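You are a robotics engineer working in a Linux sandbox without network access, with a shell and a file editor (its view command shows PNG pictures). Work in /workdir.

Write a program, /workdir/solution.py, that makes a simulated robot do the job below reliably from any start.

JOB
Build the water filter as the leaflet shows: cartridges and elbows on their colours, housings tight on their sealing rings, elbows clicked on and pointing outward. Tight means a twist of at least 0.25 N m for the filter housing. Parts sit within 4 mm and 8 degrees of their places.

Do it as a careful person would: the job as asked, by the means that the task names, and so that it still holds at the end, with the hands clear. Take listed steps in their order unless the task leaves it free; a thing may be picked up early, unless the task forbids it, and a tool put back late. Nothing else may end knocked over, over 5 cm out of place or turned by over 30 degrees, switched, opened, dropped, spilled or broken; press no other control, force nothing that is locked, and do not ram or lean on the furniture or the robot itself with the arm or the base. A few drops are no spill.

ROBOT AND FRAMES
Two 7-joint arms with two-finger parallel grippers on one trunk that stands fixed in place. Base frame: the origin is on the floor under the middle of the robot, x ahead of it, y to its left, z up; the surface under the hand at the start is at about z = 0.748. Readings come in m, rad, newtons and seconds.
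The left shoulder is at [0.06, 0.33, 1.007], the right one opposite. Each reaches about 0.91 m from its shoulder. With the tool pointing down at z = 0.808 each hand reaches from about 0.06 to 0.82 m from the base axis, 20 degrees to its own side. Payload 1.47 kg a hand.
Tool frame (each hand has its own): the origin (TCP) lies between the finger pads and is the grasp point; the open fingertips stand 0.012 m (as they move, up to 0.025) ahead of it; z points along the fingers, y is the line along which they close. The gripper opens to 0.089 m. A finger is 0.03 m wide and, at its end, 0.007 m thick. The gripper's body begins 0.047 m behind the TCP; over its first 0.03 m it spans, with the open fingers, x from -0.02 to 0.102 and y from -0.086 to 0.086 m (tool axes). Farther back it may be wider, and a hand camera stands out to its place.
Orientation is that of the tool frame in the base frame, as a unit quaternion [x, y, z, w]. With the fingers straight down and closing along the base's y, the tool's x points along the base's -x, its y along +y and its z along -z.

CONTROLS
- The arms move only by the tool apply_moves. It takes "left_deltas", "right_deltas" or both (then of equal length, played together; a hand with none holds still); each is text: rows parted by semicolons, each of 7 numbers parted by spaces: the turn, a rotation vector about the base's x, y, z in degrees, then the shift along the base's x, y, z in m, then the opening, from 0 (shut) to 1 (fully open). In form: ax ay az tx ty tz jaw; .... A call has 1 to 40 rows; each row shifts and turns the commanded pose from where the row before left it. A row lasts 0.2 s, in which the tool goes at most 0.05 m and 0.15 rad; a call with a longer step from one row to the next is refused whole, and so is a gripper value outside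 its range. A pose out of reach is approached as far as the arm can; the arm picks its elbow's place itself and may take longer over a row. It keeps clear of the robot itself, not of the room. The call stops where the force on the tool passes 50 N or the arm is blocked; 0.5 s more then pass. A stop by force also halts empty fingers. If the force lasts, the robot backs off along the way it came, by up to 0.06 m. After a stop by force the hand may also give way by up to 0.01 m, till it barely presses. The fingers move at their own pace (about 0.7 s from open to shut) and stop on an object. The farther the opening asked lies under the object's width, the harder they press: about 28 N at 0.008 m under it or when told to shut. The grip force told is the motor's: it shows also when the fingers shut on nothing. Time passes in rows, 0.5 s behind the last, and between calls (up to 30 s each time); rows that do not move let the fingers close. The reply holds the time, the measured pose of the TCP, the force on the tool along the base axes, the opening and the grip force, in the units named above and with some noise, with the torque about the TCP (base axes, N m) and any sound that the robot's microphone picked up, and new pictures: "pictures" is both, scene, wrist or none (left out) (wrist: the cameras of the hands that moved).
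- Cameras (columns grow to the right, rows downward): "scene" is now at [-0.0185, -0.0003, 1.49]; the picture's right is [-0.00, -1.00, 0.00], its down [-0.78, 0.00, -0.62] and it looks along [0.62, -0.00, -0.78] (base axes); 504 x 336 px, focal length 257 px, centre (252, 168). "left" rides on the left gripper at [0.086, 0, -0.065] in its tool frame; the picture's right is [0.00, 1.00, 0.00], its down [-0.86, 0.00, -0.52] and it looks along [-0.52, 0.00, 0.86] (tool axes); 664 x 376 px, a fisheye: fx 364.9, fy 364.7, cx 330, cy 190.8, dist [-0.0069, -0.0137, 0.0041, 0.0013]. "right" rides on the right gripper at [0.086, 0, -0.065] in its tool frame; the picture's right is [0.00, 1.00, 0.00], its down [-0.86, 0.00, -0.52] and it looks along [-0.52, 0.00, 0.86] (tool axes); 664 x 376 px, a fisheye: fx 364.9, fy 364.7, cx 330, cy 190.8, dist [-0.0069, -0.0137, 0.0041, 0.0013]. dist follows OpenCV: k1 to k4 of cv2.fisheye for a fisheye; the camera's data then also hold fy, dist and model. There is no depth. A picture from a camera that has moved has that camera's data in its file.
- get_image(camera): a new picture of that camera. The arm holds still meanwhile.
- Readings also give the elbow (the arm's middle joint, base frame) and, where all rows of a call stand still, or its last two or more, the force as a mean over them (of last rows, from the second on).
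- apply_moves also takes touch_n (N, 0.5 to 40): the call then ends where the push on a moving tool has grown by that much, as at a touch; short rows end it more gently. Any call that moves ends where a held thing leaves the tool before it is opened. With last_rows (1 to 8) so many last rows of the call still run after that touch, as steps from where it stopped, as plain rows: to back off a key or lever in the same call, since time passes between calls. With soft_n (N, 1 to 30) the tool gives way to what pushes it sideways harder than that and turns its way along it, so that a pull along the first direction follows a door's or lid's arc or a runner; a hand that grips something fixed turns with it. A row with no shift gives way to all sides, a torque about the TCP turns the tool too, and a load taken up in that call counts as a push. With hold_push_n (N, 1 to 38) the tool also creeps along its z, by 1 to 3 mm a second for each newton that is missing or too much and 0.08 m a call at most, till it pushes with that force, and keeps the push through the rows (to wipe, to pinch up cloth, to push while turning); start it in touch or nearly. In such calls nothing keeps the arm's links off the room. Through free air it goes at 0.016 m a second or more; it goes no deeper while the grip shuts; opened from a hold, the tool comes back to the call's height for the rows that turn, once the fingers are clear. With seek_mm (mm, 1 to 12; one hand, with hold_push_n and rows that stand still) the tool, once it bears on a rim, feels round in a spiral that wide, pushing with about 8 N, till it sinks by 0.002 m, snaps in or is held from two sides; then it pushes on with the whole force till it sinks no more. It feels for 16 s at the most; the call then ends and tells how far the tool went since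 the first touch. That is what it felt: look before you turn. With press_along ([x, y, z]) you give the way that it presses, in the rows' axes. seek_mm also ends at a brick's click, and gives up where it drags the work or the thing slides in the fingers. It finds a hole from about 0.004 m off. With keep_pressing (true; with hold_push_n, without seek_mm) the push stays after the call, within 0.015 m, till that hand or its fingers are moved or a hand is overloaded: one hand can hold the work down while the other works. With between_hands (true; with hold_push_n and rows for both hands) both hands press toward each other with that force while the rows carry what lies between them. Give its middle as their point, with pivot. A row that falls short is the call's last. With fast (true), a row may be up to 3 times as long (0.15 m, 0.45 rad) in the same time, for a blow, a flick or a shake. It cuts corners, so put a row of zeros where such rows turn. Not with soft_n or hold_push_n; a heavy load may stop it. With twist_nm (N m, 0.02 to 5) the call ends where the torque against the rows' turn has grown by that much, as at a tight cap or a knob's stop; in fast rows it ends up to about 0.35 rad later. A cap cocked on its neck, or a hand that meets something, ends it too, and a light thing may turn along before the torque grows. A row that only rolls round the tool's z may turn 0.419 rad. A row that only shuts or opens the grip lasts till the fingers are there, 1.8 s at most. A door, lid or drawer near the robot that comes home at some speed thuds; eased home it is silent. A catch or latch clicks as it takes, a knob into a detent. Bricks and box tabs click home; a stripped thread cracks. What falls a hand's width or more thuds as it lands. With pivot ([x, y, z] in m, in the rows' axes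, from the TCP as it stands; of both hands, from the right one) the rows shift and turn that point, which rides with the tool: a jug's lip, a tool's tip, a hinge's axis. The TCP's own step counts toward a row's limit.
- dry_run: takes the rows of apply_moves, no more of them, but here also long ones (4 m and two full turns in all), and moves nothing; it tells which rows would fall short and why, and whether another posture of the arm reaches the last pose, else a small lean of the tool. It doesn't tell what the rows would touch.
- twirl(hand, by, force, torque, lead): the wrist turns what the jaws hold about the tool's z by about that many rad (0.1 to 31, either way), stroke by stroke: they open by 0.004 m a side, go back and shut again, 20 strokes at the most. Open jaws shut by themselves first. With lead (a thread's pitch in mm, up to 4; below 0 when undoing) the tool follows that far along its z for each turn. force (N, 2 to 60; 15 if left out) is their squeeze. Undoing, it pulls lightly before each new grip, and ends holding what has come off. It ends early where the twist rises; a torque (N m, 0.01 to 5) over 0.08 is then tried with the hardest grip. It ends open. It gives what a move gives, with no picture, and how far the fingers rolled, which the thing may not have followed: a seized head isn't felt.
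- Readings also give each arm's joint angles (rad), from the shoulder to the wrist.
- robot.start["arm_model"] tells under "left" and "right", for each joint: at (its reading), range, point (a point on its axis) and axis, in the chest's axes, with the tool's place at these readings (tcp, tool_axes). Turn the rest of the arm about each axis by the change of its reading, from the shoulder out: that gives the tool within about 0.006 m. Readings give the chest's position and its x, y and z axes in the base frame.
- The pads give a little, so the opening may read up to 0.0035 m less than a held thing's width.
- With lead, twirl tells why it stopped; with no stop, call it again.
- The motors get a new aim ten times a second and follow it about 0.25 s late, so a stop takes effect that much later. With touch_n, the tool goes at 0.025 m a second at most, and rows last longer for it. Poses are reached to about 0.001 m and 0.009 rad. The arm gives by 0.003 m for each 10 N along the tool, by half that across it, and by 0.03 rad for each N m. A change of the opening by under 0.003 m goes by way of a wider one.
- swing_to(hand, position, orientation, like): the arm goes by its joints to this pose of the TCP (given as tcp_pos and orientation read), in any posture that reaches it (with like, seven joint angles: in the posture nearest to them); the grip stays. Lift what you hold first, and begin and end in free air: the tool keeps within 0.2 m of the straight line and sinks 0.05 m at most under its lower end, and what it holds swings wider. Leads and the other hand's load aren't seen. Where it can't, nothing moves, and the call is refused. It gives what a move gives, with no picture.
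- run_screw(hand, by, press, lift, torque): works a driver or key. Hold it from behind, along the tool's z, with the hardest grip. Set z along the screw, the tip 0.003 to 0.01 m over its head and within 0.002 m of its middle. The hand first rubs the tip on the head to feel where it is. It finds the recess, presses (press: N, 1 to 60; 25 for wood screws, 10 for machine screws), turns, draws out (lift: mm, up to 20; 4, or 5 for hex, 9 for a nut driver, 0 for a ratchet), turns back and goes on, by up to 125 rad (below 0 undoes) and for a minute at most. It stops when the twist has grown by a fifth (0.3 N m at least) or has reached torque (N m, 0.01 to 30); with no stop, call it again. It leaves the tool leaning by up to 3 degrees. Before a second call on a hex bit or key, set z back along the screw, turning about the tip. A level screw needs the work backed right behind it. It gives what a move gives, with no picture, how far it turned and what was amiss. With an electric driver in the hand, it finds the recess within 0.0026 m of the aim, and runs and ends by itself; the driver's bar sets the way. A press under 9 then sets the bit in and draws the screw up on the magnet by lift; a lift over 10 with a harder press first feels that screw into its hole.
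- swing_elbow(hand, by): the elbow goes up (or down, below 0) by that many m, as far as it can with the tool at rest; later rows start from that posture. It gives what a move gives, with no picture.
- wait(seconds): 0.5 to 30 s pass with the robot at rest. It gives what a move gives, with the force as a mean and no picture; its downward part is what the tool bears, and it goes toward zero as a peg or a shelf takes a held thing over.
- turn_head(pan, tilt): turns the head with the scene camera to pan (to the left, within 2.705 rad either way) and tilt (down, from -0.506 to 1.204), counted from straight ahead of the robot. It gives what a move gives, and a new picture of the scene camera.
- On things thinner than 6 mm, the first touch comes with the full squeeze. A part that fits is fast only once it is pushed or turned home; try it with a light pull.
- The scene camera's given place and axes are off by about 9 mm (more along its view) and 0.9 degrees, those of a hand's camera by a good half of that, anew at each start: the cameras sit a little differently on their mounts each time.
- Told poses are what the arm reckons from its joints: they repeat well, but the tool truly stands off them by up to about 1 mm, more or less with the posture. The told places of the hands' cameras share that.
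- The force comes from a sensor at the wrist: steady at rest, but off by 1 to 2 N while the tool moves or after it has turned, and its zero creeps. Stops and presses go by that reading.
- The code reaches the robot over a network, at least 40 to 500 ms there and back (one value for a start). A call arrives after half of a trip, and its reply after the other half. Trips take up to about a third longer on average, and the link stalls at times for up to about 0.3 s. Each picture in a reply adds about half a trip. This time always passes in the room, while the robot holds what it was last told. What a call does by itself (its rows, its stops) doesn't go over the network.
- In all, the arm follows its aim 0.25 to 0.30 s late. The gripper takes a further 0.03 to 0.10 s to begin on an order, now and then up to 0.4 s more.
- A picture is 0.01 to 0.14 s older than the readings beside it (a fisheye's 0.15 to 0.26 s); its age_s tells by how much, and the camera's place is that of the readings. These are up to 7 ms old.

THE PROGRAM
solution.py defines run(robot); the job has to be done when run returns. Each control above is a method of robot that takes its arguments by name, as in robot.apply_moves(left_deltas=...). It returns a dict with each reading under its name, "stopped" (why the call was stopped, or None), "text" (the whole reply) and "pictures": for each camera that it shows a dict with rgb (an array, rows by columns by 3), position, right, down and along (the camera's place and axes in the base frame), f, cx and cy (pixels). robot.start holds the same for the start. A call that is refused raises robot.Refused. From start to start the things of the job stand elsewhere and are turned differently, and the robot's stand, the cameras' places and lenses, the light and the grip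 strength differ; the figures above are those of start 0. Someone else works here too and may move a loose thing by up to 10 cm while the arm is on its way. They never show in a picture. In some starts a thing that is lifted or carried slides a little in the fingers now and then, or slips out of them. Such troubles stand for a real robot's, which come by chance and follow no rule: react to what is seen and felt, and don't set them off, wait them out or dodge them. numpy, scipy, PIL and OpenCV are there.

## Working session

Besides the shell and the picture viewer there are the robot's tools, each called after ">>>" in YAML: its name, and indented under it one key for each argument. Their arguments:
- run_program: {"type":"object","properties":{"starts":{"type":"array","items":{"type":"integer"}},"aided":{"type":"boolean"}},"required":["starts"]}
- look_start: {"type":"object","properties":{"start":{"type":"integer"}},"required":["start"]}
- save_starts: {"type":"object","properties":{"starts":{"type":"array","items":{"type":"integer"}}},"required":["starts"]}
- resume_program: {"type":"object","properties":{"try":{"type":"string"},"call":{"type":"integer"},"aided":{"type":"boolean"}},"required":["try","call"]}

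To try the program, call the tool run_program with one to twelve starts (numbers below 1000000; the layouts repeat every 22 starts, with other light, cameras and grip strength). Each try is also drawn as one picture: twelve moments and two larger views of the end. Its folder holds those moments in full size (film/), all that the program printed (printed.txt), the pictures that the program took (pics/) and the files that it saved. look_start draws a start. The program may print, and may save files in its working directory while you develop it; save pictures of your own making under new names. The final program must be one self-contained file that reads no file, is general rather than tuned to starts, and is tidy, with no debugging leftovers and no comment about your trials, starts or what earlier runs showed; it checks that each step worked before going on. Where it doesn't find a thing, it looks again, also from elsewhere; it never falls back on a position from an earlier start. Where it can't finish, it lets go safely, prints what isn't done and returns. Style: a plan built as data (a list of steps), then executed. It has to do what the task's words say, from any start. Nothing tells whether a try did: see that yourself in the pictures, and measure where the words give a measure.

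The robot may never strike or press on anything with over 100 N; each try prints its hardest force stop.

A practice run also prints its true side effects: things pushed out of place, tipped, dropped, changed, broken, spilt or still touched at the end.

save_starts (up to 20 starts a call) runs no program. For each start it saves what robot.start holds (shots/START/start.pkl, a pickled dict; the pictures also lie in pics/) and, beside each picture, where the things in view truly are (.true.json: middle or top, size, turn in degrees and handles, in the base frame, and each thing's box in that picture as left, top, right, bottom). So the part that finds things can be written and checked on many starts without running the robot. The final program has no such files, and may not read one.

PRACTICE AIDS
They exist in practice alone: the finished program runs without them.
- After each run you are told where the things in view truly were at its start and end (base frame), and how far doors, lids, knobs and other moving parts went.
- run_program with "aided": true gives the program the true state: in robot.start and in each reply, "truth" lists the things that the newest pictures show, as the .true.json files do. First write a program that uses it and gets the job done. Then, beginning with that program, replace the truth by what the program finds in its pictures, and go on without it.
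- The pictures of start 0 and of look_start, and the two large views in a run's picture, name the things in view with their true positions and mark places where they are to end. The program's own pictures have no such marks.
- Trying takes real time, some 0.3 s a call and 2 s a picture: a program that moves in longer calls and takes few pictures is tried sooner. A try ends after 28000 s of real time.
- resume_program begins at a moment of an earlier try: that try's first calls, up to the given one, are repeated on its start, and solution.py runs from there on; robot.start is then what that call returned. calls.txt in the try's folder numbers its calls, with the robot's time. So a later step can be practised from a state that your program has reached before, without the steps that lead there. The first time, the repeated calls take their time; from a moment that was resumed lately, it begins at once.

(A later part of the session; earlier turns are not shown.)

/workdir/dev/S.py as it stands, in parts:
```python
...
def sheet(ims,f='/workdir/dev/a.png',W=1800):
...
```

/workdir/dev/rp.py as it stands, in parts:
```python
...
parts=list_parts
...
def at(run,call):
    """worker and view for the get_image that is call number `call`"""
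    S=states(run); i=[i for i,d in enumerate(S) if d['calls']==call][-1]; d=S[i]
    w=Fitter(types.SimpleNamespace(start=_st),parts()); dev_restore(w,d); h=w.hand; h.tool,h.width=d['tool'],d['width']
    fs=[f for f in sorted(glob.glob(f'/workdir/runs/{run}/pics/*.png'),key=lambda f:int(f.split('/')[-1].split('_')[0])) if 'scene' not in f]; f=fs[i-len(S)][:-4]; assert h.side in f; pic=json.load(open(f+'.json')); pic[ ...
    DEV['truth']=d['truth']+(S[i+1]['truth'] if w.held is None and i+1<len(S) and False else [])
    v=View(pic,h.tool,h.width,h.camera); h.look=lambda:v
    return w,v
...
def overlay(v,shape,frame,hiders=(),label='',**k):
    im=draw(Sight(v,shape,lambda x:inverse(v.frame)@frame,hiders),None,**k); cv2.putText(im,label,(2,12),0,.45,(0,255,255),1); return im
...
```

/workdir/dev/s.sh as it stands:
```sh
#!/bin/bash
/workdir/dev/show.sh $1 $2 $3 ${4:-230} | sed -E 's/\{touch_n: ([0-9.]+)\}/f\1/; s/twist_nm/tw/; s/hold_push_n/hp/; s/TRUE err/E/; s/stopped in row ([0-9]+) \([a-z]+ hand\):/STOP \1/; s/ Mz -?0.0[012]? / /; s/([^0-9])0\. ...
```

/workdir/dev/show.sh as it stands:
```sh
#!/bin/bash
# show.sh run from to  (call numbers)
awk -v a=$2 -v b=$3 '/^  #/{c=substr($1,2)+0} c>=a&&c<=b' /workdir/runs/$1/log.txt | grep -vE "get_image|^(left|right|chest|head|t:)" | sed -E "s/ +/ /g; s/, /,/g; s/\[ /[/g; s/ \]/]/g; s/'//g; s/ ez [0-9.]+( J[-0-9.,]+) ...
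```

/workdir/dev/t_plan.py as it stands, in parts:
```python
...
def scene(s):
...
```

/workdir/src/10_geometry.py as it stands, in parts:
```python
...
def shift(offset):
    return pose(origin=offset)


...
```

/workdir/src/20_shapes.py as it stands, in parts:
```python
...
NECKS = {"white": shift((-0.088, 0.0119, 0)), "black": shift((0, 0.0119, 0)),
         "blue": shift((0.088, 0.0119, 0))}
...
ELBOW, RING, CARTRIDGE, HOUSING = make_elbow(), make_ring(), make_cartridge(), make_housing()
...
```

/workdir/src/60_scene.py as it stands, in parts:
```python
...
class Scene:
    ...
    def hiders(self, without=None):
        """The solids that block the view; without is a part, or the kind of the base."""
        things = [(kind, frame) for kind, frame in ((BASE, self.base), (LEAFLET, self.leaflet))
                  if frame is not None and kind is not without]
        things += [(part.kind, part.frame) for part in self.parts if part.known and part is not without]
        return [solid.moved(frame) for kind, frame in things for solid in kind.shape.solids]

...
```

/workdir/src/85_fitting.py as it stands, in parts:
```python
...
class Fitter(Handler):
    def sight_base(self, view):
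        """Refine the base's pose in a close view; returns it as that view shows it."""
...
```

```bash
cd /workdir; cat src/20_shapes.py src/30_vision.py; cat dev/S.py | head -60
```

```text
# ---------------------------------------------------------------------------
# The things of the job: their outlines, bodies and colours
# ---------------------------------------------------------------------------

@dataclass
class Shape:
    edges: np.ndarray
    solids: list


def fingertip(width):
    """How far the fingertips stand ahead of the TCP: the fingers swing on links."""
    return np.sqrt(0.055 ** 2 - (width / 2 - 0.009) ** 2) - 0.030


def finger_solids(width):
    pad, tip = width / 2, fingertip(width)
    pieces = [(0.016, 0, 0.007, 0.018, 0), (0.016, 0, 0.0115, 0.042, 0.016),
              (0.018, 0.003, 0.021, 0.056, 0.038), (0.018, 0.012, 0.036, 0.07, 0.048)]
    return [box((-half, half), (side * (pad + inner), side * (pad + outer)),
                (tip - back, tip - front))
            for side in (1, -1) for half, inner, outer, back, front in pieces]


def finger_outline(width):
    corner = np.array([0, width / 2, fingertip(width)])
    spans = np.array([[(-11, 0.55, -1.7), (11, 0.55, -1.7)], [(-14.25, 0, -6), (-14.25, 0, -32)],
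                      [(15, 2.5, -2.6), (15, 6, -2.6)], [(16, 6.95, -4), (16, 6.95, -14)],
                      [(9.65, 12.7, -19), (9.65, 12.7, -34)]]) / 1000
    return Shape(np.vstack([line(*((corner + span) * (1, side, 1)), gap=gap / 1000)
                            for span, gap in zip(spans, (1, 1, 0.3, 1, 1))
                            for side in (1, -1)]), [])


@dataclass(eq=False)
class Kind:
    """A kind of thing. A part's frame has its origin at the lower end and z along its axis."""
    name: str
    shape: Shape
    core: np.ndarray     # points that show the thing's colour from any side
    rests: list          # the ways it can rest: a pose on a floor at z = 0 and the turns to try
    radius: float = 0
    height: float = 0
    round: bool = True
    seen: float = 0.45   # the least rating at which it counts as seen

    def mismatch(self, first, second):
        """How far the thing's outline in one pose strays from that in another."""
        places = self.shape.edges[:, :3]
        return length(carry(first, places[::5])[:, None] - carry(second, places)).min(1).max()


def turns(step, start=0, end=360):
    return np.arange(start, end, step) * DEG


def lying(radius, roll=0):
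    return shift(Z * radius) @ turn(Y * np.pi / 2) @ turn(Z * roll)


def upside_down(height):
    return shift(Z * height) @ turn(Y * np.pi)


def rectangle(half_x, half_y, gap=0.003, girth=0.0):
    corners = np.array([(1, 1, 0), (1, -1, 0), (-1, -1, 0), (-1, 1, 0)]) * (half_x, half_y, 0)
    sides = zip(corners, np.roll(corners, -1, axis=0))
    return np.vstack([line(start + 0.004 * unit(end - start), end - 0.004 * unit(end - start),
                           -girth, gap) for start, end in sides])


# The base's frame lies in the middle of its top face, with x from the red end to the blue one.
NECKS = {"white": shift((-0.088, 0.0119, 0)), "black": shift((0, 0.0119, 0)),
         "blue": shift((0.088, 0.0119, 0))}
SPIGOTS = {"red": shift((-0.148, -0.0181, 0)) @ turn(Z * np.pi),
           "blue": shift((0.148, -0.0181, 0))}
WHITE_SPOTS = np.array([(x, y, 0) for x in (-0.13, -0.044, 0.044, 0.13) for y in (-0.015, 0.04)])
BASE_HEIGHT, BOARD_HEIGHT, RAIL_HEIGHT = 0.036, 0.012, 0.008


def make_base():
    """The base is picked out by its blue label."""
    edges = [moved_edges(shift(-Z * depth), rectangle(0.1622, 0.0525, gap, girth))
             for depth, gap, girth in ((0.002, 0.005, 0.002), (BASE_HEIGHT - 0.002, 0.008, -0.002))]
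    solids = [box((-0.163, 0.163), (-0.053, 0.053), (-BASE_HEIGHT, 0))]
    for colour, neck in NECKS.items():
        edges.append(moved_edges(neck, circle(0.0203, 0.0175), circle(0.0059, 0.0236)))
        solids += [tube(0.0245, 0, 0.017, 0.021).moved(neck), tube(0.0055, 0, 0.023).moved(neck)]
        if colour != "white":
            edges.append(moved_edges(neck @ shift((0, -0.051, 0.0015)), rectangle(0.0368, 0.0075)))
    for spigot in SPIGOTS.values():
        edges.append(moved_edges(spigot, circle(0.011, 0.002)))
        solids.append(tube(0.0055, 0, 0.016).moved(spigot))
    core = np.array([(x, y, 0) for x in (0.058, 0.078, 0.098, 0.118) for y in (-0.034, -0.044)])
    return Kind("base", Shape(np.vstack(edges), solids), core, [(shift(Z * BASE_HEIGHT), turns(4))])


def make_leaflet():
    half, foot, ridge = 0.21, 0.099, np.array([0.049, 0, 0.265])
    edges = [line((-foot, -half, 0), (-foot, half, 0), gap=0.008)]
    edges += [line((-foot, y, 0), ridge + Y * y, gap=0.008) for y in (half, -half)]
    solids = [box((0.03 - foot, foot - 0.02), (0.002 - half, half - 0.002), (0, 0.05))]
    for side in (-1, 1):
        rise = ridge - X * side * foot
        solids.append(box((-side * 0.001, -side * 0.02), (-half, half), (0, length(rise)))
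                      .moved(shift(X * side * foot) @ turn(Y * np.arctan2(rise[0], rise[2]))))
    core = 0.15 * ridge - 0.85 * foot * X + np.outer(np.linspace(-0.2, 0.2, 21), Y)
    return Kind("leaflet", Shape(np.vstack(edges), solids), core, [(pose(), turns(2, -24, 25))])


def torus(radius, height, girth, gap=0.003):
    return np.vstack([circle(radius, height, side * girth, gap) for side in (1, -1)])


def make_elbow():
    spout = shift(Z * 0.0245) @ turn(Y * np.pi / 2)
    edges = [flanks(0.0098, 0.002, 0.028, 0.002), circle(0.0096, 0.0006, gap=0.002),
             circle(0.006, 0.0003, gap=0.002), circle(0.007, 0.0334, gap=0.002),
             torus(0.0068, 0.0287, 0.003),
             moved_edges(spout, flanks(0.0069, 0.0105, 0.015, 0.001), circle(0.0069, 0.0165),
                         circle(0.0064, 0.0189, gap=0.002), circle(0.0064, 0.0211, gap=0.0015))]
    solids = [tube(0.0097, 0.0005, 0.0287), tube(0.0101, 0.01, 0.032, rounding=0.0033),
              tube(0.007, 0.01, 0.0334), tube(0.0069, 0, 0.0165).moved(spout),
              tube(0.0054, 0, 0.02).moved(spout), tube(0.0064, 0.0189, 0.0211).moved(spout)]
    core = np.array([(0, 0, 0.006), (0, 0, 0.016), (0, 0, 0.026), (0.011, 0, 0.025)])
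    rests = [(rest, turns(20)) for rest in (pose(), upside_down(0.033), lying(0.01, 80 * DEG),
                                            lying(0.01, -80 * DEG))]
    return Kind("elbow", Shape(np.vstack(edges), solids), core, rests, 0.01, 0.033,
                round=False, seen=0.48)


def make_ring():
    shape = Shape(torus(0.0272, 0.00225, 0.00225), [tube(0.0287, 0.0008, 0.0037, 0.0257)])
    return Kind("ring", shape, circle(0.0272, 0.00225, gap=0.008)[:, :3],
                [(shift(Z * RAIL_HEIGHT), [0]), (pose(), [0])], 0.0295, 0.0045, seen=0.58)


def make_cartridge():
    edges = [flanks(0.0175, 0.004, 0.076)]
    edges += [circle(radius, z) for radius in (0.0178, 0.0065) for z in (0.0005, 0.0795)]
    return Kind("cartridge", Shape(np.vstack(edges), [tube(0.0175, 0.0005, 0.0795)]),
                np.outer(np.linspace(0.012, 0.068, 5), Z),
                [(pose(), [0]), (lying(0.018), turns(10, end=180))], 0.018, 0.08, seen=0.58)


def make_housing():
    edges = [circle(0.029, 0.0003), circle(0.0256, 0.0003, gap=0.005), circle(0.0296, 0.0142),
             circle(0.0249, 0.0142), flanks(0.0294, 0.002, 0.012), flanks(0.0281, 0.02, 0.07, 0.005),
             circle(0.0288, 0.0746), flanks(0.0294, 0.076, 0.09), torus(0.0214, 0.0906, 0.008),
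             circle(0.0251, 0.0993)]
    solids = [tube(0.0292, 0.0003, 0.0142, 0.0253), tube(0.029, 0.0746, 0.091),
              tube(0.0294, 0.076, 0.0986, rounding=0.008), tube(0.025, 0.09, 0.0993)]
    core = np.vstack([circle(0.016, 0.087, gap=1)[::2, :3], circle(0.026, 0.008, gap=1)[1::3, :3]])
    return Kind("housing", Shape(np.vstack(edges), solids), core,
                [(pose(), [0]), (lying(0.0295), turns(10)), (upside_down(0.099), [0])],
                0.0295, 0.099, seen=0.5)


RACK = [(x, -0.095, RAIL_HEIGHT) for x in (-0.09, 0, 0.09)]     # each ring's place on two rails
BOARD = Shape(rectangle(0.33, 0.15, 0.008),
              [box((-0.329, 0.329), (-0.149, 0.149), (-BOARD_HEIGHT, 0))]
              + [box((x - 0.0025, x + 0.0025), (-0.034, 0.034), (-RAIL_HEIGHT, 0)).moved(shift(slot))
                 for slot in RACK for x in (-0.02, 0.02)])
BASE, LEAFLET = make_base(), make_leaflet()
ELBOW, RING, CARTRIDGE, HOUSING = make_elbow(), make_ring(), make_cartridge(), make_housing()


def either_way(kind, frame, like):
    """A cartridge is the same from both ends: of its two poses, the one that points like another."""
    reverse = kind is CARTRIDGE and frame[:3, 2] @ like[:3, 2] < 0
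    return frame @ upside_down(kind.height) if reverse else frame


# ---------------------------------------------------------------------------
# Pictures, and fitting the outline of a shape to them
# ---------------------------------------------------------------------------

# Bounds on log(red / blue), on log(green / the other two) and on log(brightness / white).
COLOURS = {"paper": ((-0.1, 0.3), (-0.06, 0.085), (-1.25, 9)),
           "pale": ((-0.33, 0.22), (-0.06, 0.06), (-1.4, 9)),
           "grey": ((-0.25, 0.22), (-0.12, 0.065), (-9, 9)),
           "black": ((-0.3, 0.46), (-0.12, 0.12), (-9, -1.7)),
           "shaded": ((0.06, 0.32), (0, 0.105), (-9, -0.3)),
           "blue": ((-9, -0.5), (-9, 9), (-9, 9)),
           "bluish": ((-9, -0.3), (-9, 9), (-9, 9)),
           "red": ((0.45, 9), (-9, -0.18), (-9, 9)),
           "green": ((-0.35, 0.1), (0.06, 9), (-1.4, 9)),
           "wood": ((0.25, 0.9), (-0.08, 0.15), (-9, 9))}
IN_POOR_LIGHT = {"grey": "grey or black or shaded", "pale": "pale or shaded", "blue": "bluish"}
COLOUR_BLUR = (0.12, 0.04, 0.5)
SLANTS = 8
CAMERA = pose([[-0.00061, -0.85592, -0.5171], [1, -0.0005, -0.00036], [0, -0.5171, 0.85592]],
              (0.08658, -0.00018, -0.06483))    # in the tool's frame, before its mount is learnt


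@dataclass
class Camera:
    """What is learnt about a hand's camera: how it sits on its mount and how it shows white."""
    mount: np.ndarray = field(default_factory=pose)
    white: np.ndarray = field(default_factory=lambda: np.full(3, 170.0))


class View:
    """A picture of a hand's fisheye camera."""

    def __init__(self, picture, tool, width, camera):
        left, _, right = np.linalg.svd(
            np.column_stack([picture["right"], picture["down"], picture["along"]]))
        self.told = pose(left @ right, tool[:3, 3]) @ shift(-inverse(CAMERA)[:3, 3])
        self.focal = np.array([picture["f"], picture["fy"]])
        self.centre = np.array([picture["cx"], picture["cy"]])
        self.lens = np.r_[picture["dist"][::-1], 1]
        self.image = cv2.GaussianBlur(np.asarray(picture["rgb"], np.float32), (0, 0), 0.8)
        self.tool, self.width = tool, width
        self.set_camera(camera)

    def set_camera(self, camera):
        self.frame, self.white = self.told @ camera.mount, camera.white
        self.eye = self.frame[:3, 3]
        self.open = np.zeros(self.image.shape[:2], np.float32)
        self.open[4:-4, 4:-4] = 1
        for solid in finger_solids(self.width):
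            corners = np.array(list(itertools.product((-1, 1), repeat=3))) * (solid.half + 0.0008)
            pixels = self.project(carry(self.tool @ solid.frame, corners))
            cv2.fillConvexPoly(self.open, cv2.convexHull(pixels.round().astype(np.int32)), 0)

    def pixels(self, points):
        """Where points, given in the camera's frame, show in the picture."""
        across = np.maximum(np.hypot(points[..., 0], points[..., 1]), 1e-9)
        angle = np.arctan2(across, points[..., 2])
        scale = angle * np.polyval(self.lens, angle ** 2) / across
        return points[..., :2] * scale[..., None] * self.focal + self.centre

    def project(self, points):
        return self.pixels(carry(inverse(self.frame), points))

    def shows(self, points, hiders=()):
        shown = sample(self.open, self.project(points)) > 0.9
        return shown & ~hidden(points, self.eye, hiders)

    def likeness(self, colour, pixels):
        """From 0 to 1, how well the picture has that colour at the pixels."""
        if " or " in colour:
            return np.max([self.likeness(one, pixels) for one in colour.split(" or ")], axis=0)
        if colour == "dark line":
            grey = np.log(self.image.mean(2) + 4)
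            dip = cv2.morphologyEx(grey, cv2.MORPH_BLACKHAT, np.ones((21, 21)))
            return np.clip(sample(dip, pixels) / 0.3 - 0.7, 0, 1)
        red, green, blue = np.moveaxis(np.log(sample(self.image, pixels) / self.white + 0.02), -1, 0)
        traits = (red - blue, green - (red + blue) / 2, (red + green + blue) / 3)
        return np.prod([np.clip(np.minimum(trait - low, high - trait) / blur + 0.5, 0, 1)
                        for trait, (low, high), blur in zip(traits, COLOURS[colour], COLOUR_BLUR)],
                       axis=0)

    def edges_near(self):
        """For each slant of an edge, a map from 0 to 1 of whether one lies near a pixel."""
        right, down = (cv2.Sobel(self.image, -1, dx, 1 - dx, scale=1 / 8) for dx in (1, 0))
        slopes = [length(right * np.cos(angle) + down * np.sin(angle)).astype(np.float32)
                  for angle in np.arange(SLANTS) * np.pi / SLANTS]
        scale = np.sqrt(self.image.mean(2) + 20)
        maps = [np.clip((slope - slopes[k - SLANTS // 2]) / scale / 0.4 - 0.25, 0, 1) * self.open
                for k, slope in enumerate(slopes)]
        return np.array([cv2.GaussianBlur(cv2.dilate(m, np.ones((4, 4))), (0, 0), 1.5) for m in maps])


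def sample(image, pixels):
    rows = pixels.astype(np.float32).reshape(-1, pixels.shape[-2], 2)
    values = cv2.remap(image, rows, None, cv2.INTER_LINEAR, borderMode=cv2.BORDER_REPLICATE)
    return values.reshape(pixels.shape[:-1] + image.shape[2:])


RAY_STEPS = np.r_[0.001, np.arange(0.002, 0.03, 0.002), np.arange(0.03, 0.15, 0.008)]


def hidden(points, eye, solids):
    """Which of the points have a solid between them and the eye."""
    result = np.zeros(len(points), bool)
    toward = unit(eye - points)
    for solid in solids:
        offset = solid.frame[:3, 3] - points
        near = ~result & (length(np.cross(offset, toward)) < solid.size)
        if near.any():
            skip = np.maximum((offset * toward)[near].sum(1, keepdims=True) - solid.size, 0)
            steps = np.minimum(skip + RAY_STEPS, length(eye - points[near])[:, None])
            rays = points[near, None] + toward[near, None] * steps[..., None]
            result[near] = (solid.distance(rays) < -0.0004).any(1)
    return result


@dataclass
class Sight:
    """A shape as one view should show it; place(x) is its pose in the camera's frame."""
    view: View
    shape: object
    place: object
    hiders: tuple = ()
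    masked: bool = True

    def outline(self, x):
        """The visible edge points in the shape's frame, with their pixels and normals."""
        frame = self.place(x)
        eye = inverse(frame)[:3, 3]
        places, directions, girths = np.hsplit(self.shape.edges, [3, 6])
        toward = eye - places
        toward -= directions * (toward * directions).sum(1, keepdims=True)
        sine = np.minimum(np.abs(girths) / (length(toward)[:, None] + 1e-9), 1)
        points = (places + girths * np.sqrt(1 - sine ** 2) * np.cross(directions, unit(toward))
                  + np.abs(girths) * sine * unit(toward))
        pixels = self.view.pixels(carry(frame, points))
        keep = (sine[:, 0] < 0.9) & (pixels > 4).all(1)
        keep &= (pixels < np.array(self.view.open.shape[::-1]) - 5).all(1)
        if self.masked:
            keep &= sample(self.view.open, pixels) > 0.9
        keep[keep] = ~hidden(points[keep], eye, self.shape.solids)
        keep[keep] = ~hidden(carry(self.view.frame @ frame, points[keep]), self.view.eye,
                             self.hiders)
        points, pixels = points[keep], pixels[keep]
        along = unit(self.view.pixels(carry(frame, points + 1e-4 * directions[keep])) - pixels)
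        self.kept = keep  # DEV
        return points, pixels, along[:, ::-1] * (1, -1)

    def match(self, x, reach):
        """Look for an edge of the picture within reach pixels of each outline point."""
        self.points, self.pixels, self.normals = self.outline(x)
        self.offsets = self.weights = np.zeros(len(self.points))
        if len(self.points) == 0:
            return
        steps = np.arange(-reach - 1.5, reach + 1.6, 0.5)
        centres = self.pixels[:, None] + self.normals[:, None] * steps[:, None]
        aside = 1.5 * self.normals[:, None, ::-1] * (1, -1)
        left, middle, right = (sample(self.view.image, centres + k * aside) for k in (-1, 0, 1))
        profile = (left + middle + right) / 3
        across = length(profile[:, 2:] - profile[:, :-2])
        along = length(right - left)[:, 1:-1] / 3
        strength = np.maximum(across - along, 0) / np.sqrt(profile[:, 1:-1].mean(2) + 20)
        peaks = (across[:, 1:-1] >= across[:, 2:]) & (across[:, 1:-1] > across[:, :-2])
        merit = peaks * np.sqrt(strength[:, 1:-1]) * np.exp(-(steps[2:-2] / reach) ** 2)
        rows, best = np.arange(len(merit)), merit.argmax(1)
        before, top, after = (across[rows, best + k] for k in range(3))
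        fraction = (before - after) / np.minimum(before - 2 * top + after, -1e-6) / 2
        self.offsets = steps[best + 2] + 0.5 * np.clip(fraction, -1, 1)
        self.weights = np.clip(strength[rows, best + 1] / 0.4 - 0.25, 0, 1) * peaks[rows, best]

    def misses(self, x):
        moved = self.view.pixels(carry(self.place(x), self.points)) - self.pixels
        return (moved * self.normals).sum(1) - self.offsets


def align(sights, spread, reaches=(8, 5, 3, 2), start=None, least=0):
    """Find the x, expected within spread of zero, that lays the outlines on the pictures.

    Returns x and the share of the outline that has an edge of the picture under it, counted
    out of that many points at the least."""
    spread = np.array(spread, float)
    x = np.zeros(len(spread)) if start is None else np.array(start, float)

    def misses(at):
        return np.concatenate([sight.misses(at) for sight in sights])

    for reach in reaches:
        for sight in sights:
            sight.match(x, reach)
        weights = np.concatenate([sight.weights for sight in sights])
        if len(weights) < 8:
            return x, 0.0
        miss = misses(x)
        slopes = np.column_stack([(misses(x + 1e-3 * step) - miss) / 1e-3
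                                  for step in np.diag(spread)])
        change = np.zeros(len(x))
        for tolerance in reach * np.array([1, 0.6, 0.4, 0.3, 0.25]):
            left = miss + slopes @ change
            trust = weights / (1 + (left / tolerance) ** 2)
            change = -np.linalg.solve((slopes.T * trust) @ slopes + np.eye(len(x)),
                                      slopes.T @ (trust * miss) + x / spread)
        x = x + change * spread
    return x, float(weights @ np.exp(-(misses(x) / 1.3) ** 2) / max(len(weights), least))
import glob as _g
OFFLINE=True
for _f in sorted(_g.glob('/workdir/src/[0-9]*.py')): exec(compile(open(_f).read(),_f,'exec'),globals())
def mkview(r,mount=np.eye(4),white=np.full(3,170.)):
    h=r['hand']; st=r['state']
    return View(r['pic'],pose(Rotation.from_quat(st[h+'_orientation']).as_matrix(),st[h+'_tcp_pos']),st[h+'_width'],Camera(mount,white))
def draw(sight,x,sc=3,crop=True,pad=20,gamma=0.7):
    sight.match(x,2)
    im=(255*(np.clip(sight.view.image,0,255)/255)**gamma).astype(np.uint8)[...,::-1]
    p=sight.pixels
    lo=np.maximum(p.min(0)-pad,0).astype(int) if crop and len(p) else np.zeros(2,int); hi=(p.max(0)+pad).astype(int) if crop and len(p) else np.array([664,376])
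    im=cv2.resize(im[lo[1]:hi[1],lo[0]:hi[0]],None,fx=sc,fy=sc,interpolation=cv2.INTER_CUBIC)
    for q,o,w in zip(p,sight.offsets,sight.weights):
        cv2.circle(im,tuple((((q-lo+0.5)*sc-0.5)*16).astype(int)),20,(0,255,0) if abs(o)<1 and w>0.5 else (0,0,255),-1,cv2.LINE_AA,4)
    return im
def sheet(ims,f='/workdir/dev/a.png',W=1800):
    rows=[[]];w=0
    for i in ims:
        if w+i.shape[1]>W and rows[-1]: rows.append([]);w=0
        rows[-1].append(i);w+=i.shape[1]
    W=max(sum(i.shape[1] for i in r) for r in rows)
    out=[]
    for r in rows:
        H=max(i.shape[0] for i in r); a=np.hstack([cv2.copyMakeBorder(i,0,H-i.shape[0],0,0,0) for i in r]); out.append(cv2.copyMakeBorder(a,0,0,0,W-a.shape[1],0))
    cv2.imwrite(f,np.vstack(out))
```

```bash
cd /workdir/dev; export OMP_NUM_THREADS=1 OPENBLAS_NUM_THREADS=1; cat > q.py <<'E'
from rp import *
ims=[]
for run,c in (('031_start36',133),('031_start36',152)):
    w,v=at(run,c)
    pl=NECKS['white' if c==133 else 'black']
    fr=w.sight_base(v)@pl
    ims.append(cv2.resize(v.image.astype(np.uint8)[...,::-1],None,fx=1.3,fy=1.3))
    ims.append(overlay(v,RING.shape,fr@shift(Z*.0005),w.scene.hiders(w.scene.parts[0])[:9]))
sheet(ims)
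E
python q.py; grep -h "VERIFY ring" ../runs/031*/log.txt ../runs/024*/log.txt | awk '{printf "%s ", $3}'
```

```text
sight base 0.8533 [-0.3222  0.2657  0.05  ] [-0.0895  0.0687 -0.0795] TRUE err [0.1 0.5 0. ] [0.711, 0.046, 0.79] -91.0
sight base 0.897 [ 0.0189 -0.0655  0.0631] [ 0.0628 -0.0047 -0.0285] TRUE err [0.2 0.6 0.1] [0.711, 0.046, 0.79] -91.0
0.7274 0.3246 0.6669 0.6957 0.7398 0.7636 0.7775 0.7205 0.7705 0.8682 0.8499 0.862 0.8089 0.7737 0.8471 0.836 0.7927 0.8346 0.7905 0.09425 0.7009 0.7988 0.8309 0.8274 0.7632 0.7546 0.8252 0.8265 0.8131 0.8529 0.08455 0.7798 0.8191 0.0945 0.3626 0.8608 0.08506 0.09669 0.8393 0.08974 0.09188 0.8156 0.7426 0.7914 0.8717 0.8201 0.09566 0.7885 0.7671 0.7755 0.8484 0.8021 0.07348 0.786 0.8563 0.7945 0.7978 0.8528 0.8354 0.7074 0.08002 0.08845 0.8026 0.8038 0.8309 0.8231 0.865 0.8625 0.08961 0.7533 0.8372 
```

View /workdir/dev/a.png

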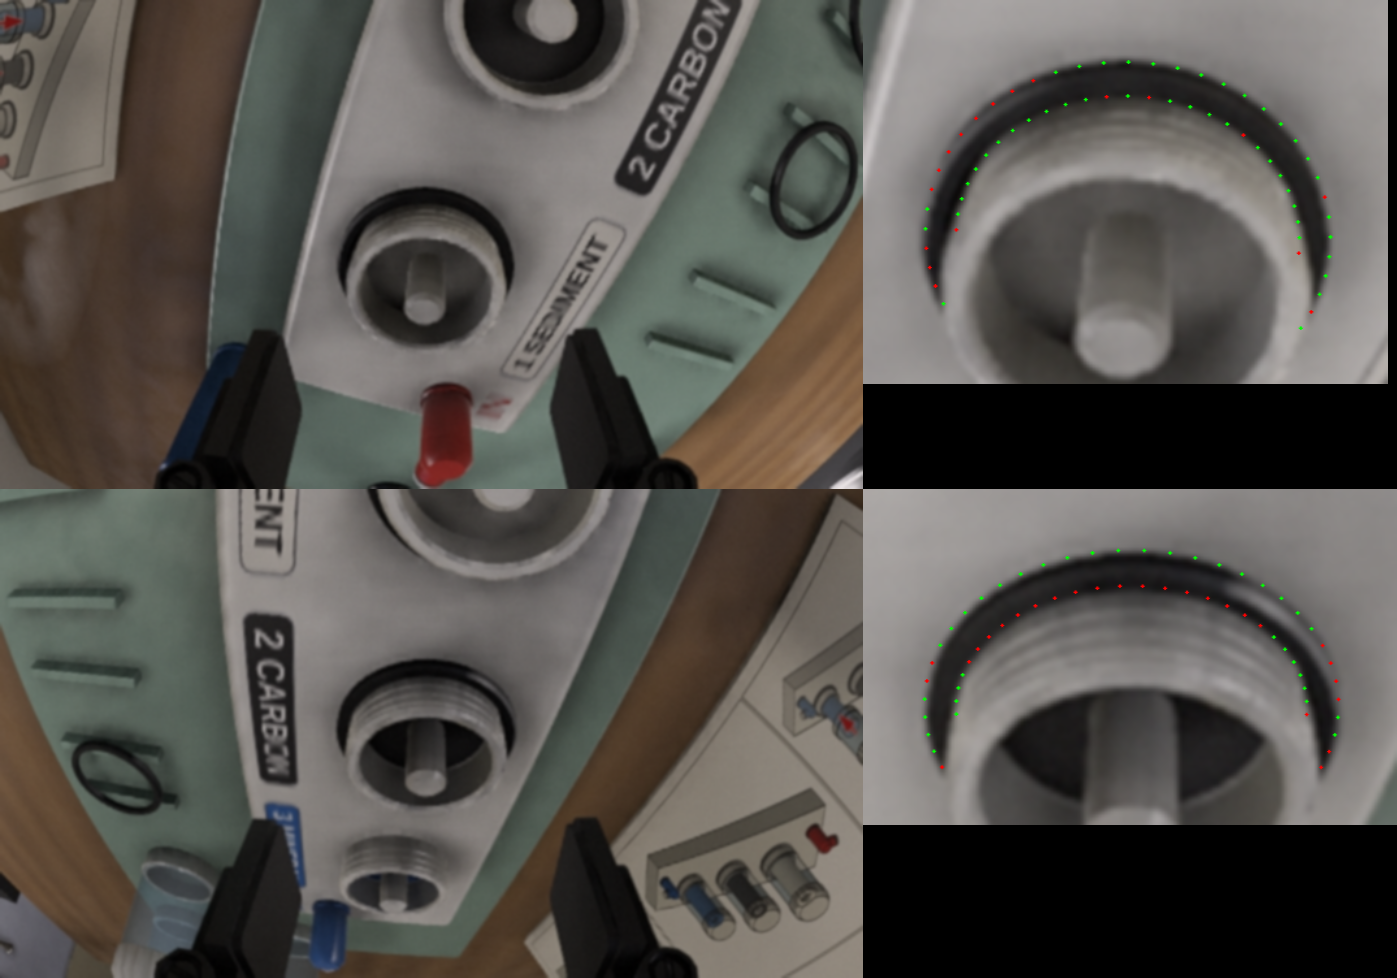

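```bash
cd /workdir; sed -n 1,166p src/10_geometry.py
```

```text
import contextlib
import copy
import functools
import itertools
from dataclasses import dataclass, field

import cv2
import numpy as np
from scipy import ndimage
from scipy.optimize import linear_sum_assignment
from scipy.spatial.transform import Rotation

# ---------------------------------------------------------------------------
# Geometry: a pose is a 4 x 4 matrix, lengths are in m and angles in rad
# ---------------------------------------------------------------------------

X, Y, Z = np.eye(3)
DEG = np.pi / 180


def pose(axes=None, origin=(0, 0, 0)):
    result = np.eye(4)
    if axes is not None:
        result[:3, :3] = axes
    result[:3, 3] = origin
    return result


def shift(offset):
    return pose(origin=offset)


def turn(vector):
    return pose(cv2.Rodrigues(np.asarray(vector, float))[0])


def turn_about(point, vector):
    return shift(point) @ turn(vector) @ shift(-np.asarray(point))


def nudge(six):
    """The pose given by three shifts and a rotation vector."""
    return shift(six[:3]) @ turn(six[3:])


def inverse(frame):
    return pose(frame[:3, :3].T, -frame[:3, :3].T @ frame[:3, 3])


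def carry(frame, points):
    return np.asarray(points) @ frame[:3, :3].T + frame[:3, 3]


def turn_between(start, end):
    return Rotation.from_matrix(end[:3, :3] @ start[:3, :3].T).as_rotvec()


def blend(start, end, share):
    """The pose that share of the way from start to end."""
    return (shift(share * (end - start)[:3, 3])
            @ turn_about(start[:3, 3], share * turn_between(start, end)) @ start)


def apart(first, second):
    """How far two poses differ, with a turn counted at an arm of 0.1 m."""
    return max(length(first[:3, 3] - second[:3, 3]), 0.1 * length(turn_between(first, second)))


def length(vectors):
    return np.linalg.norm(vectors, axis=-1)


def unit(vectors):
    return vectors / np.maximum(length(vectors), 1e-12)[..., None]


def wrap(angle):
    return (angle + np.pi) % (2 * np.pi) - np.pi


def heading(vector):
    return np.arctan2(vector[1], vector[0])


def levelled(frame, height):
    """The upright pose at that height that heads the way the given one does."""
    return shift((*frame[:2, 3], height)) @ turn(Z * heading(frame[:3, 0]))


def angle_between(first, second):
    return np.arccos(np.clip(unit(first) @ unit(second), -1, 1))


@dataclass
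class Solid:
    """A box of three half sizes, or a tube of a middle radius, half wall and half height."""
    frame: np.ndarray
    half: tuple
    radius: float = None
    rounding: float = 0.0

    @property
    def size(self):
        return length(np.array(self.half)) + (self.radius or 0)

    def distance(self, points):
        local = (points - self.frame[:3, 3]) @ self.frame[:3, :3]
        x, y, z = local[..., 0], local[..., 1], local[..., 2]
        spans = (x, y, z) if self.radius is None else (np.hypot(x, y) - self.radius, z)
        over = np.array([np.abs(span) - half + self.rounding
                         for span, half in zip(spans, self.half)])
        return (np.sqrt((np.maximum(over, 0) ** 2).sum(0)) + np.minimum(over.max(0), 0)
                - self.rounding)

    def in_line(self, eye, points):
        """Whether the rays from the eye through the points meet the box round this solid."""
        start = carry(inverse(self.frame), eye)
        rays = (points - eye) @ self.frame[:3, :3] + 1e-9
        half = self.half if self.radius is None else (*[self.radius + self.half[0]] * 2, self.half[1])
        middle, span = -start / rays, half / np.abs(rays)
        return np.maximum((middle - span).max(-1), 0) < (middle + span).min(-1)

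    def moved(self, frame):
        return Solid(frame @ self.frame, self.half, self.radius, self.rounding)


def box(xs, ys, zs):
    spans = np.array([xs, ys, zs], float)
    return Solid(shift(spans.mean(1)), np.abs(spans[:, 1] - spans[:, 0]) / 2)


def tube(outer, low, high, inner=None, rounding=0.0):
    inner = -outer if inner is None else inner
    return Solid(shift(Z * (low + high) / 2), ((outer - inner) / 2, (high - low) / 2),
                 (outer + inner) / 2, rounding)


def distance_to(solids, points):
    return np.min([solid.distance(points) for solid in solids], axis=0)


# An edge is an array with a row for each of its points: place, direction and girth.
# With a girth, the point stands for one side of the outline of a rod that thick.

def line(start, end, girth=0.0, gap=0.003):
    start, end = np.array(start, float), np.array(end, float)
    count = max(2, int(length(end - start) / gap) + 1)
    return np.column_stack([np.linspace(start, end, count),
                            np.tile(unit(end - start), (count, 1)), np.full(count, girth)])


def circle(radius, height, girth=0.0, gap=0.003):
    angles = np.linspace(0, 2 * np.pi, max(12, int(2 * np.pi * radius / gap)), endpoint=False)
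    cos, sin, one = np.cos(angles), np.sin(angles), np.ones(len(angles))
    return np.column_stack([radius * cos, radius * sin, height * one, -sin, cos, 0 * one,
                            girth * one])


def flanks(radius, low, high, gap=0.003):
    return np.vstack([line(Z * low, Z * high, side * radius, gap) for side in (1, -1)])


def moved_edges(frame, *edges):
    rows = np.vstack(edges)
    return np.column_stack([carry(frame, rows[:, :3]), rows[:, 3:6] @ frame[:3, :3].T,
                            rows[:, 6]])
```

```bash
cd /workdir; dev/s.sh 031_start45 200 222 190; echo ...; dev/s.sh 031_start45 262 290 190; grep "^found" runs/031_start45/log.txt | cut -c1-160
```

```text
 #200 r n18 p [.2998,-.4203,1.0497] F [-.1,.3,-.1] w .0688 .1 T[.371,-.253,.777] 90/90
 #201 l n14 p [.5593,.2995,1.0803] F [.1,-.2,.0] w .0453 0 T[.423,-.046,.778] 90/-30
 #202 l n1 {hand: left,position: [.56,.3,1.08],orientation: [1.0,.0,.0,.0],like: [-1.0,.4,1.0,1.6,-.29999999999999993,1.4,.0]} p [.56,.2997,1.0797] F [.2,-.3,.0] w .0453
 #203 l n29 p [.4367,-.0113,.8255] F [-.7,-.5,.5] Mz .04 w .0691 0 T[.423,-.046,.778] 90/-30
confirm housing .652 [-.6 2.8 1.4] [-.653 .379 -.051] E [1. .8 .4] at [.423,-.046,.778] tilt 90/90.6 yaw -30.0
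 #205 l n11 f5 p [.4432,-.012,.7811] F [.0,.0,-.1] w .0691 .1 T[.423,-.046,.778] 90/-30
 #206 l n2 p [.4431,-.0123,.7811] F [.3,.3,.0] w .0589 27.8 T[.424,-.047,.777] 90/-30
 #207 l n27 p [.4731,.0013,.9551] F [-.7,-.3,.1] Mz .03 w 0 20.8 STOP 10 the held thing left the tool T[.319,.029,.778] 90/173
SETBACK the left hand STOP 10 the held thing left the tool; the commanded pose is now the measured one
 #208 l n6 p [.4669,.006,.9981] F [.1,.2,-.1] w 0 20.8 T[.201,.043,.778] 90/-7
 #209 l n28 p [.3616,-.1123,.9864] F [.5,.3,-.4] w .0887 0 T[.371,-.253,.777] 90/90
 #211 l n11 p [.361,.0278,.987] F [.5,.1,-.6] w .0887 .1 T[.371,-.253,.777] 90/90
review housing .736
 #213 l n17 p [.3168,.4559,1.0666] F [.5,.2,-.5] w .0887 0 T[-.019,.061,.769] 90/176
 #215 l n12 p [.5374,.476,1.0666] F [.4,.1,-.7] w .0887 0 T[-.019,.061,.769] 90/176
 #217 l n12 p [.7371,.4358,1.0671] F [.4,.3,-.5] w .0887 .1 T[.671,-.302,.778] 90/180
 #219 l n13 p [.727,.1954,1.0675] F [.4,.2,-.7] w .0887 0 T[.671,-.302,.778] 90/180
 #221 l n12 p [.5371,.1757,1.0671] F [.7,.2,-.4] w .0887 .1 T[.371,-.253,.777] 90/90
...
 #262 l n12 {hp: 4,tw: .15} p [.6913,.1087,.8901] F [-1.4,.6,4.0] Mz .03 w .0589 27.8 T[.691,.109,.852] 0/-144
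 #263 l n2 p [.691,.1086,.8896] F [-.2,.2,-.4] w .0691 .1 T[.691,.109,.852] 0/-144
stroke 178.9 [.146 .049 0.]
 #264 l n30 p [.6913,.109,.8892] F [.2,.1,-.1] w .0691 0 T[.691,.109,.852] 0/-144
 #265 l n2 p [.6911,.1087,.8892] F [.1,.1,-.2] w .0691 .1 T[.691,.109,.852] 0/-144
 #266 l n3 p [.6911,.1089,.8917] F [.0,.0,-.1] w .0691 .1 T[.691,.109,.852] 0/-144
 #267 l n2 p [.6911,.1088,.8917] F [-3.4,2.0,2.6] w .0589 27.5 T[.691,.109,.852] 0/-144
 #268 l n40 {hp: 4,tw: .15} p [.6911,.1087,.89] F [.6,-.5,2.7] Mz .03 w .0589 27.6 T[.691,.109,.851] 0/79
 #269 l n12 {hp: 4,tw: .15} p [.6911,.1085,.8896] F [.0,-.6,2.1] w .0589 28 T[.691,.109,.85] 0/37
 #270 l n2 p [.6911,.1085,.8895] F [-.2,.1,-.1] w .0691 .1 T[.691,.109,.85] 0/37
stroke 179 [-.150 -.099 -0.]
 #271 l n30 p [.6905,.109,.8907] F [.0,.0,-.3] w .0691 0 T[.691,.109,.85] 0/37
 #272 l n2 p [.691,.109,.8907] F [.1,.0,.0] w .0691 .1 T[.691,.109,.85] 0/37
 #273 l n2 p [.6911,.1089,.8909] F [3.1,-1.5,.0] w .0589 28 T[.691,.109,.85] 0/37
 #274 l n40 {hp: 4,tw: .15} p [.6912,.1089,.8907] F [1.2,-.2,.0] Mz -.25 w .0589 27.8 STOP 5 TQ T[.691,.109,0
 #275 l n2 p [.6912,.1089,.8907] F [.3,-.1,-.1] w .0691 .1 T[.691,.109,.85] 0/28
stroke 10.05 [0. 0. -0.]
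 #276 l n3 p [.6914,.1088,.8915] F [.1,-.1,-.1] w .0691 .1 T[.691,.109,.85] 0/28
 #277 l n2 p [.6913,.1088,.891] F [.2,-.1,.1] w .0691 0 T[.691,.109,.85] 0/28
 #278 l n2 p [.6912,.1088,.8912] F [-2.5,1.2,1.6] Mz .13 w .0583 27.8 T[.691,.109,.85] 0/28
 #279 l n39 {hp: 4,tw: .38} p [.6912,.1088,.8912] F [-.3,.1,2.3] Mz -.06 w .0583 27.4 STOP 3 TQ T[.691,.109,0
 #280 l n2 p [.6911,.1088,.8912] F [.2,-.3,.1] w .0688 .1 T[.691,.109,.85] 0/27
stroke 1.079 [-0. 0. 0.]
 #281 l n2 p [.6911,.1088,.8912] F [.0,-.1,.0] w .0688 0 T[.691,.109,.85] 0/27
turned 749.9
 #282 l n6 p [.6913,.1088,.9364] F [.2,-.2,-.2] w .0688 0 T[.691,.109,.85] 0/27
sight base .799 [0. -1.4 0.] [-.197 -.057 .009] E [.3 -.1 0.] [.679,.109,.79] -90.0
VERIFY housing .656 .655 [.407 -.1 .642] [-.036 .354 .009] E [.1 -.6 .7] at [.691,.109,.85] tilt 0/.2 yaw 27.0
===== screw on the housing at the white neck
leg housing right tilt 90 w .059 cost 2.373 .045 5.669 to [.4 -.092 .777] [.5 .866 0.] False
 #284 l n19 p [.2997,.42,1.0501] F [.3,-.3,.0] w .0688 .1 T[.691,.109,.85] 0/27
 #285 r n16 p [.3836,-.2706,.8274] F [-.8,.0,.3] Mz -.04 w .0691 .1 T[.371,-.253,.777] 90/90
confirm housing .333 [-1.3 -1.1 1.2] [-0. 1.3 1.5] E [8.2 0. 1.3] at [.371,-.253,.777] tilt 90/91.9 yaw 90.0
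SETBACK the housing was not seen where it was expected
 #287 r n14 p [.296,-.3027,.9882] F [-.2,.0,.6] w .0887 0 T[.371,-.253,.777] 90/90
 #289 r n11 p [.2964,-.1621,.9876] F [-.4,.1,.4] w .0887 0 T[.371,-.253,.777] 90/90
review housing .643
found pale housing 0.738 [ 0.6707 -0.2517  0.7781] [-0.003  -0.9999  0.0099] False TRUE err [-0.5  0.8  0.6] at [0.671, -0.302, 0.778] tilt 90/89.4 yaw 180.0
found pale housing 0.6868 [ 0.7866 -0.1943  0.7773] [ 0.997  -0.0779  0.0044] False TRUE err [-1.  -0.1  0.5] at [0.837, -0.198, 0.777] tilt 90/89.7 yaw -94.0
found pale housing 0.6473 [ 0.4551 -0.1393  0.7777] [-0.9993 -0.0386  0.0019] False TRUE err [-0.3 -0.2 -0.2] at [0.406, -0.141, 0.778] tilt 90/89.9 yaw 93.0
found blue cartridge 0.86 [0.4405 0.3214 0.7478] [0.007  0.0046 1.    ] False TRUE err [-0.3  0.6 -0.2] at [0.441, 0.321, 0.788] tilt 0/0.5 yaw -161.0
found grey cartridge 0.8791 [0.4404 0.2353 0.7483] [ 0.0001 -0.001   1.    ] False TRUE err [-0.6  0.3  0.3] at [0.441, 0.235, 0.788] tilt 0/0.1 yaw 163.0
found grey cartridge 0.7602 [0.8126 0.3769 0.7665] [ 0.9992 -0.0393  0.0092] False TRUE err [-0.4  0.3  0.8] at [0.853, 0.375, 0.766] tilt 90/89.5 yaw 88.0
found blue elbow 0.6766 [0.7596 0.2287 0.7597] [-0.0087 -0.0084  0.9999] False TRUE err [0.8 0.1 0.3] at [0.762, 0.227, 0.776] tilt 0/0.7 yaw -23.0
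found red elbow 0.6199 [ 0.4688 -0.0703  0.7587] [-0.9998  0.0206  0.007 ] False TRUE err [ 0.2 -0.6  0.4] at [0.452, -0.073, 0.759] tilt 90/89.6 yaw 89.0
found dark line ring 0.9247 [0.5336 0.1983 0.7686] [ 0.     -0.0077  1.    ] False TRUE err [-0.4  0.3  0.8] at [0.534, 0.198, 0.77] tilt 0/0.4 yaw -90.0
found dark line ring 0.9068 [0.5341 0.1082 0.7686] [-0.0009  0.0067  1.    ] False TRUE err [-0.9  0.3  0.9] at [0.535, 0.108, 0.77] tilt 0/0.4 yaw -90.0
found dark line ring 0.8996 [0.5343 0.0181 0.768 ] [-0.0012  0.0044  1.    ] False TRUE err [-0.7  0.1  0.2] at [0.535, 0.018, 0.77] tilt 0/0.3 yaw -90.0
found pale housing 0.523 [ 0.3311 -0.2527  0.7788] [ 0.9999 -0.0095 -0.0112] False TRUE err [ 9.6 -0.2  1.2] at [0.371, -0.253, 0.777] tilt 90/90.6 yaw 90.0
```

```bash
cd /workdir; ls runs/031_start45 runs/031_start45/film; sed -n 205,212p runs/031_start45/calls.txt | cut -c1-900
```

```text
runs/031_start45:
calls.txt
film
film.png
log.txt
pics
printed.txt
solution.py
states.pkl

runs/031_start45/film:
00_0s.png
01_69s.png
02_160s.png
03_272s.png
04_432s.png
05_685s.png
06_1052s.png
07_1312s.png
08_1701s.png
09_2112s.png
10_2659s.png
11_3288s.png
205 541.9 s apply_moves
206 543.8 s apply_moves
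207 546.5 s apply_moves
208 548.5 s apply_moves
209 554.9 s apply_moves
210 555.2 s get_image
211 558.4 s apply_moves
212 558.6 s get_image
```

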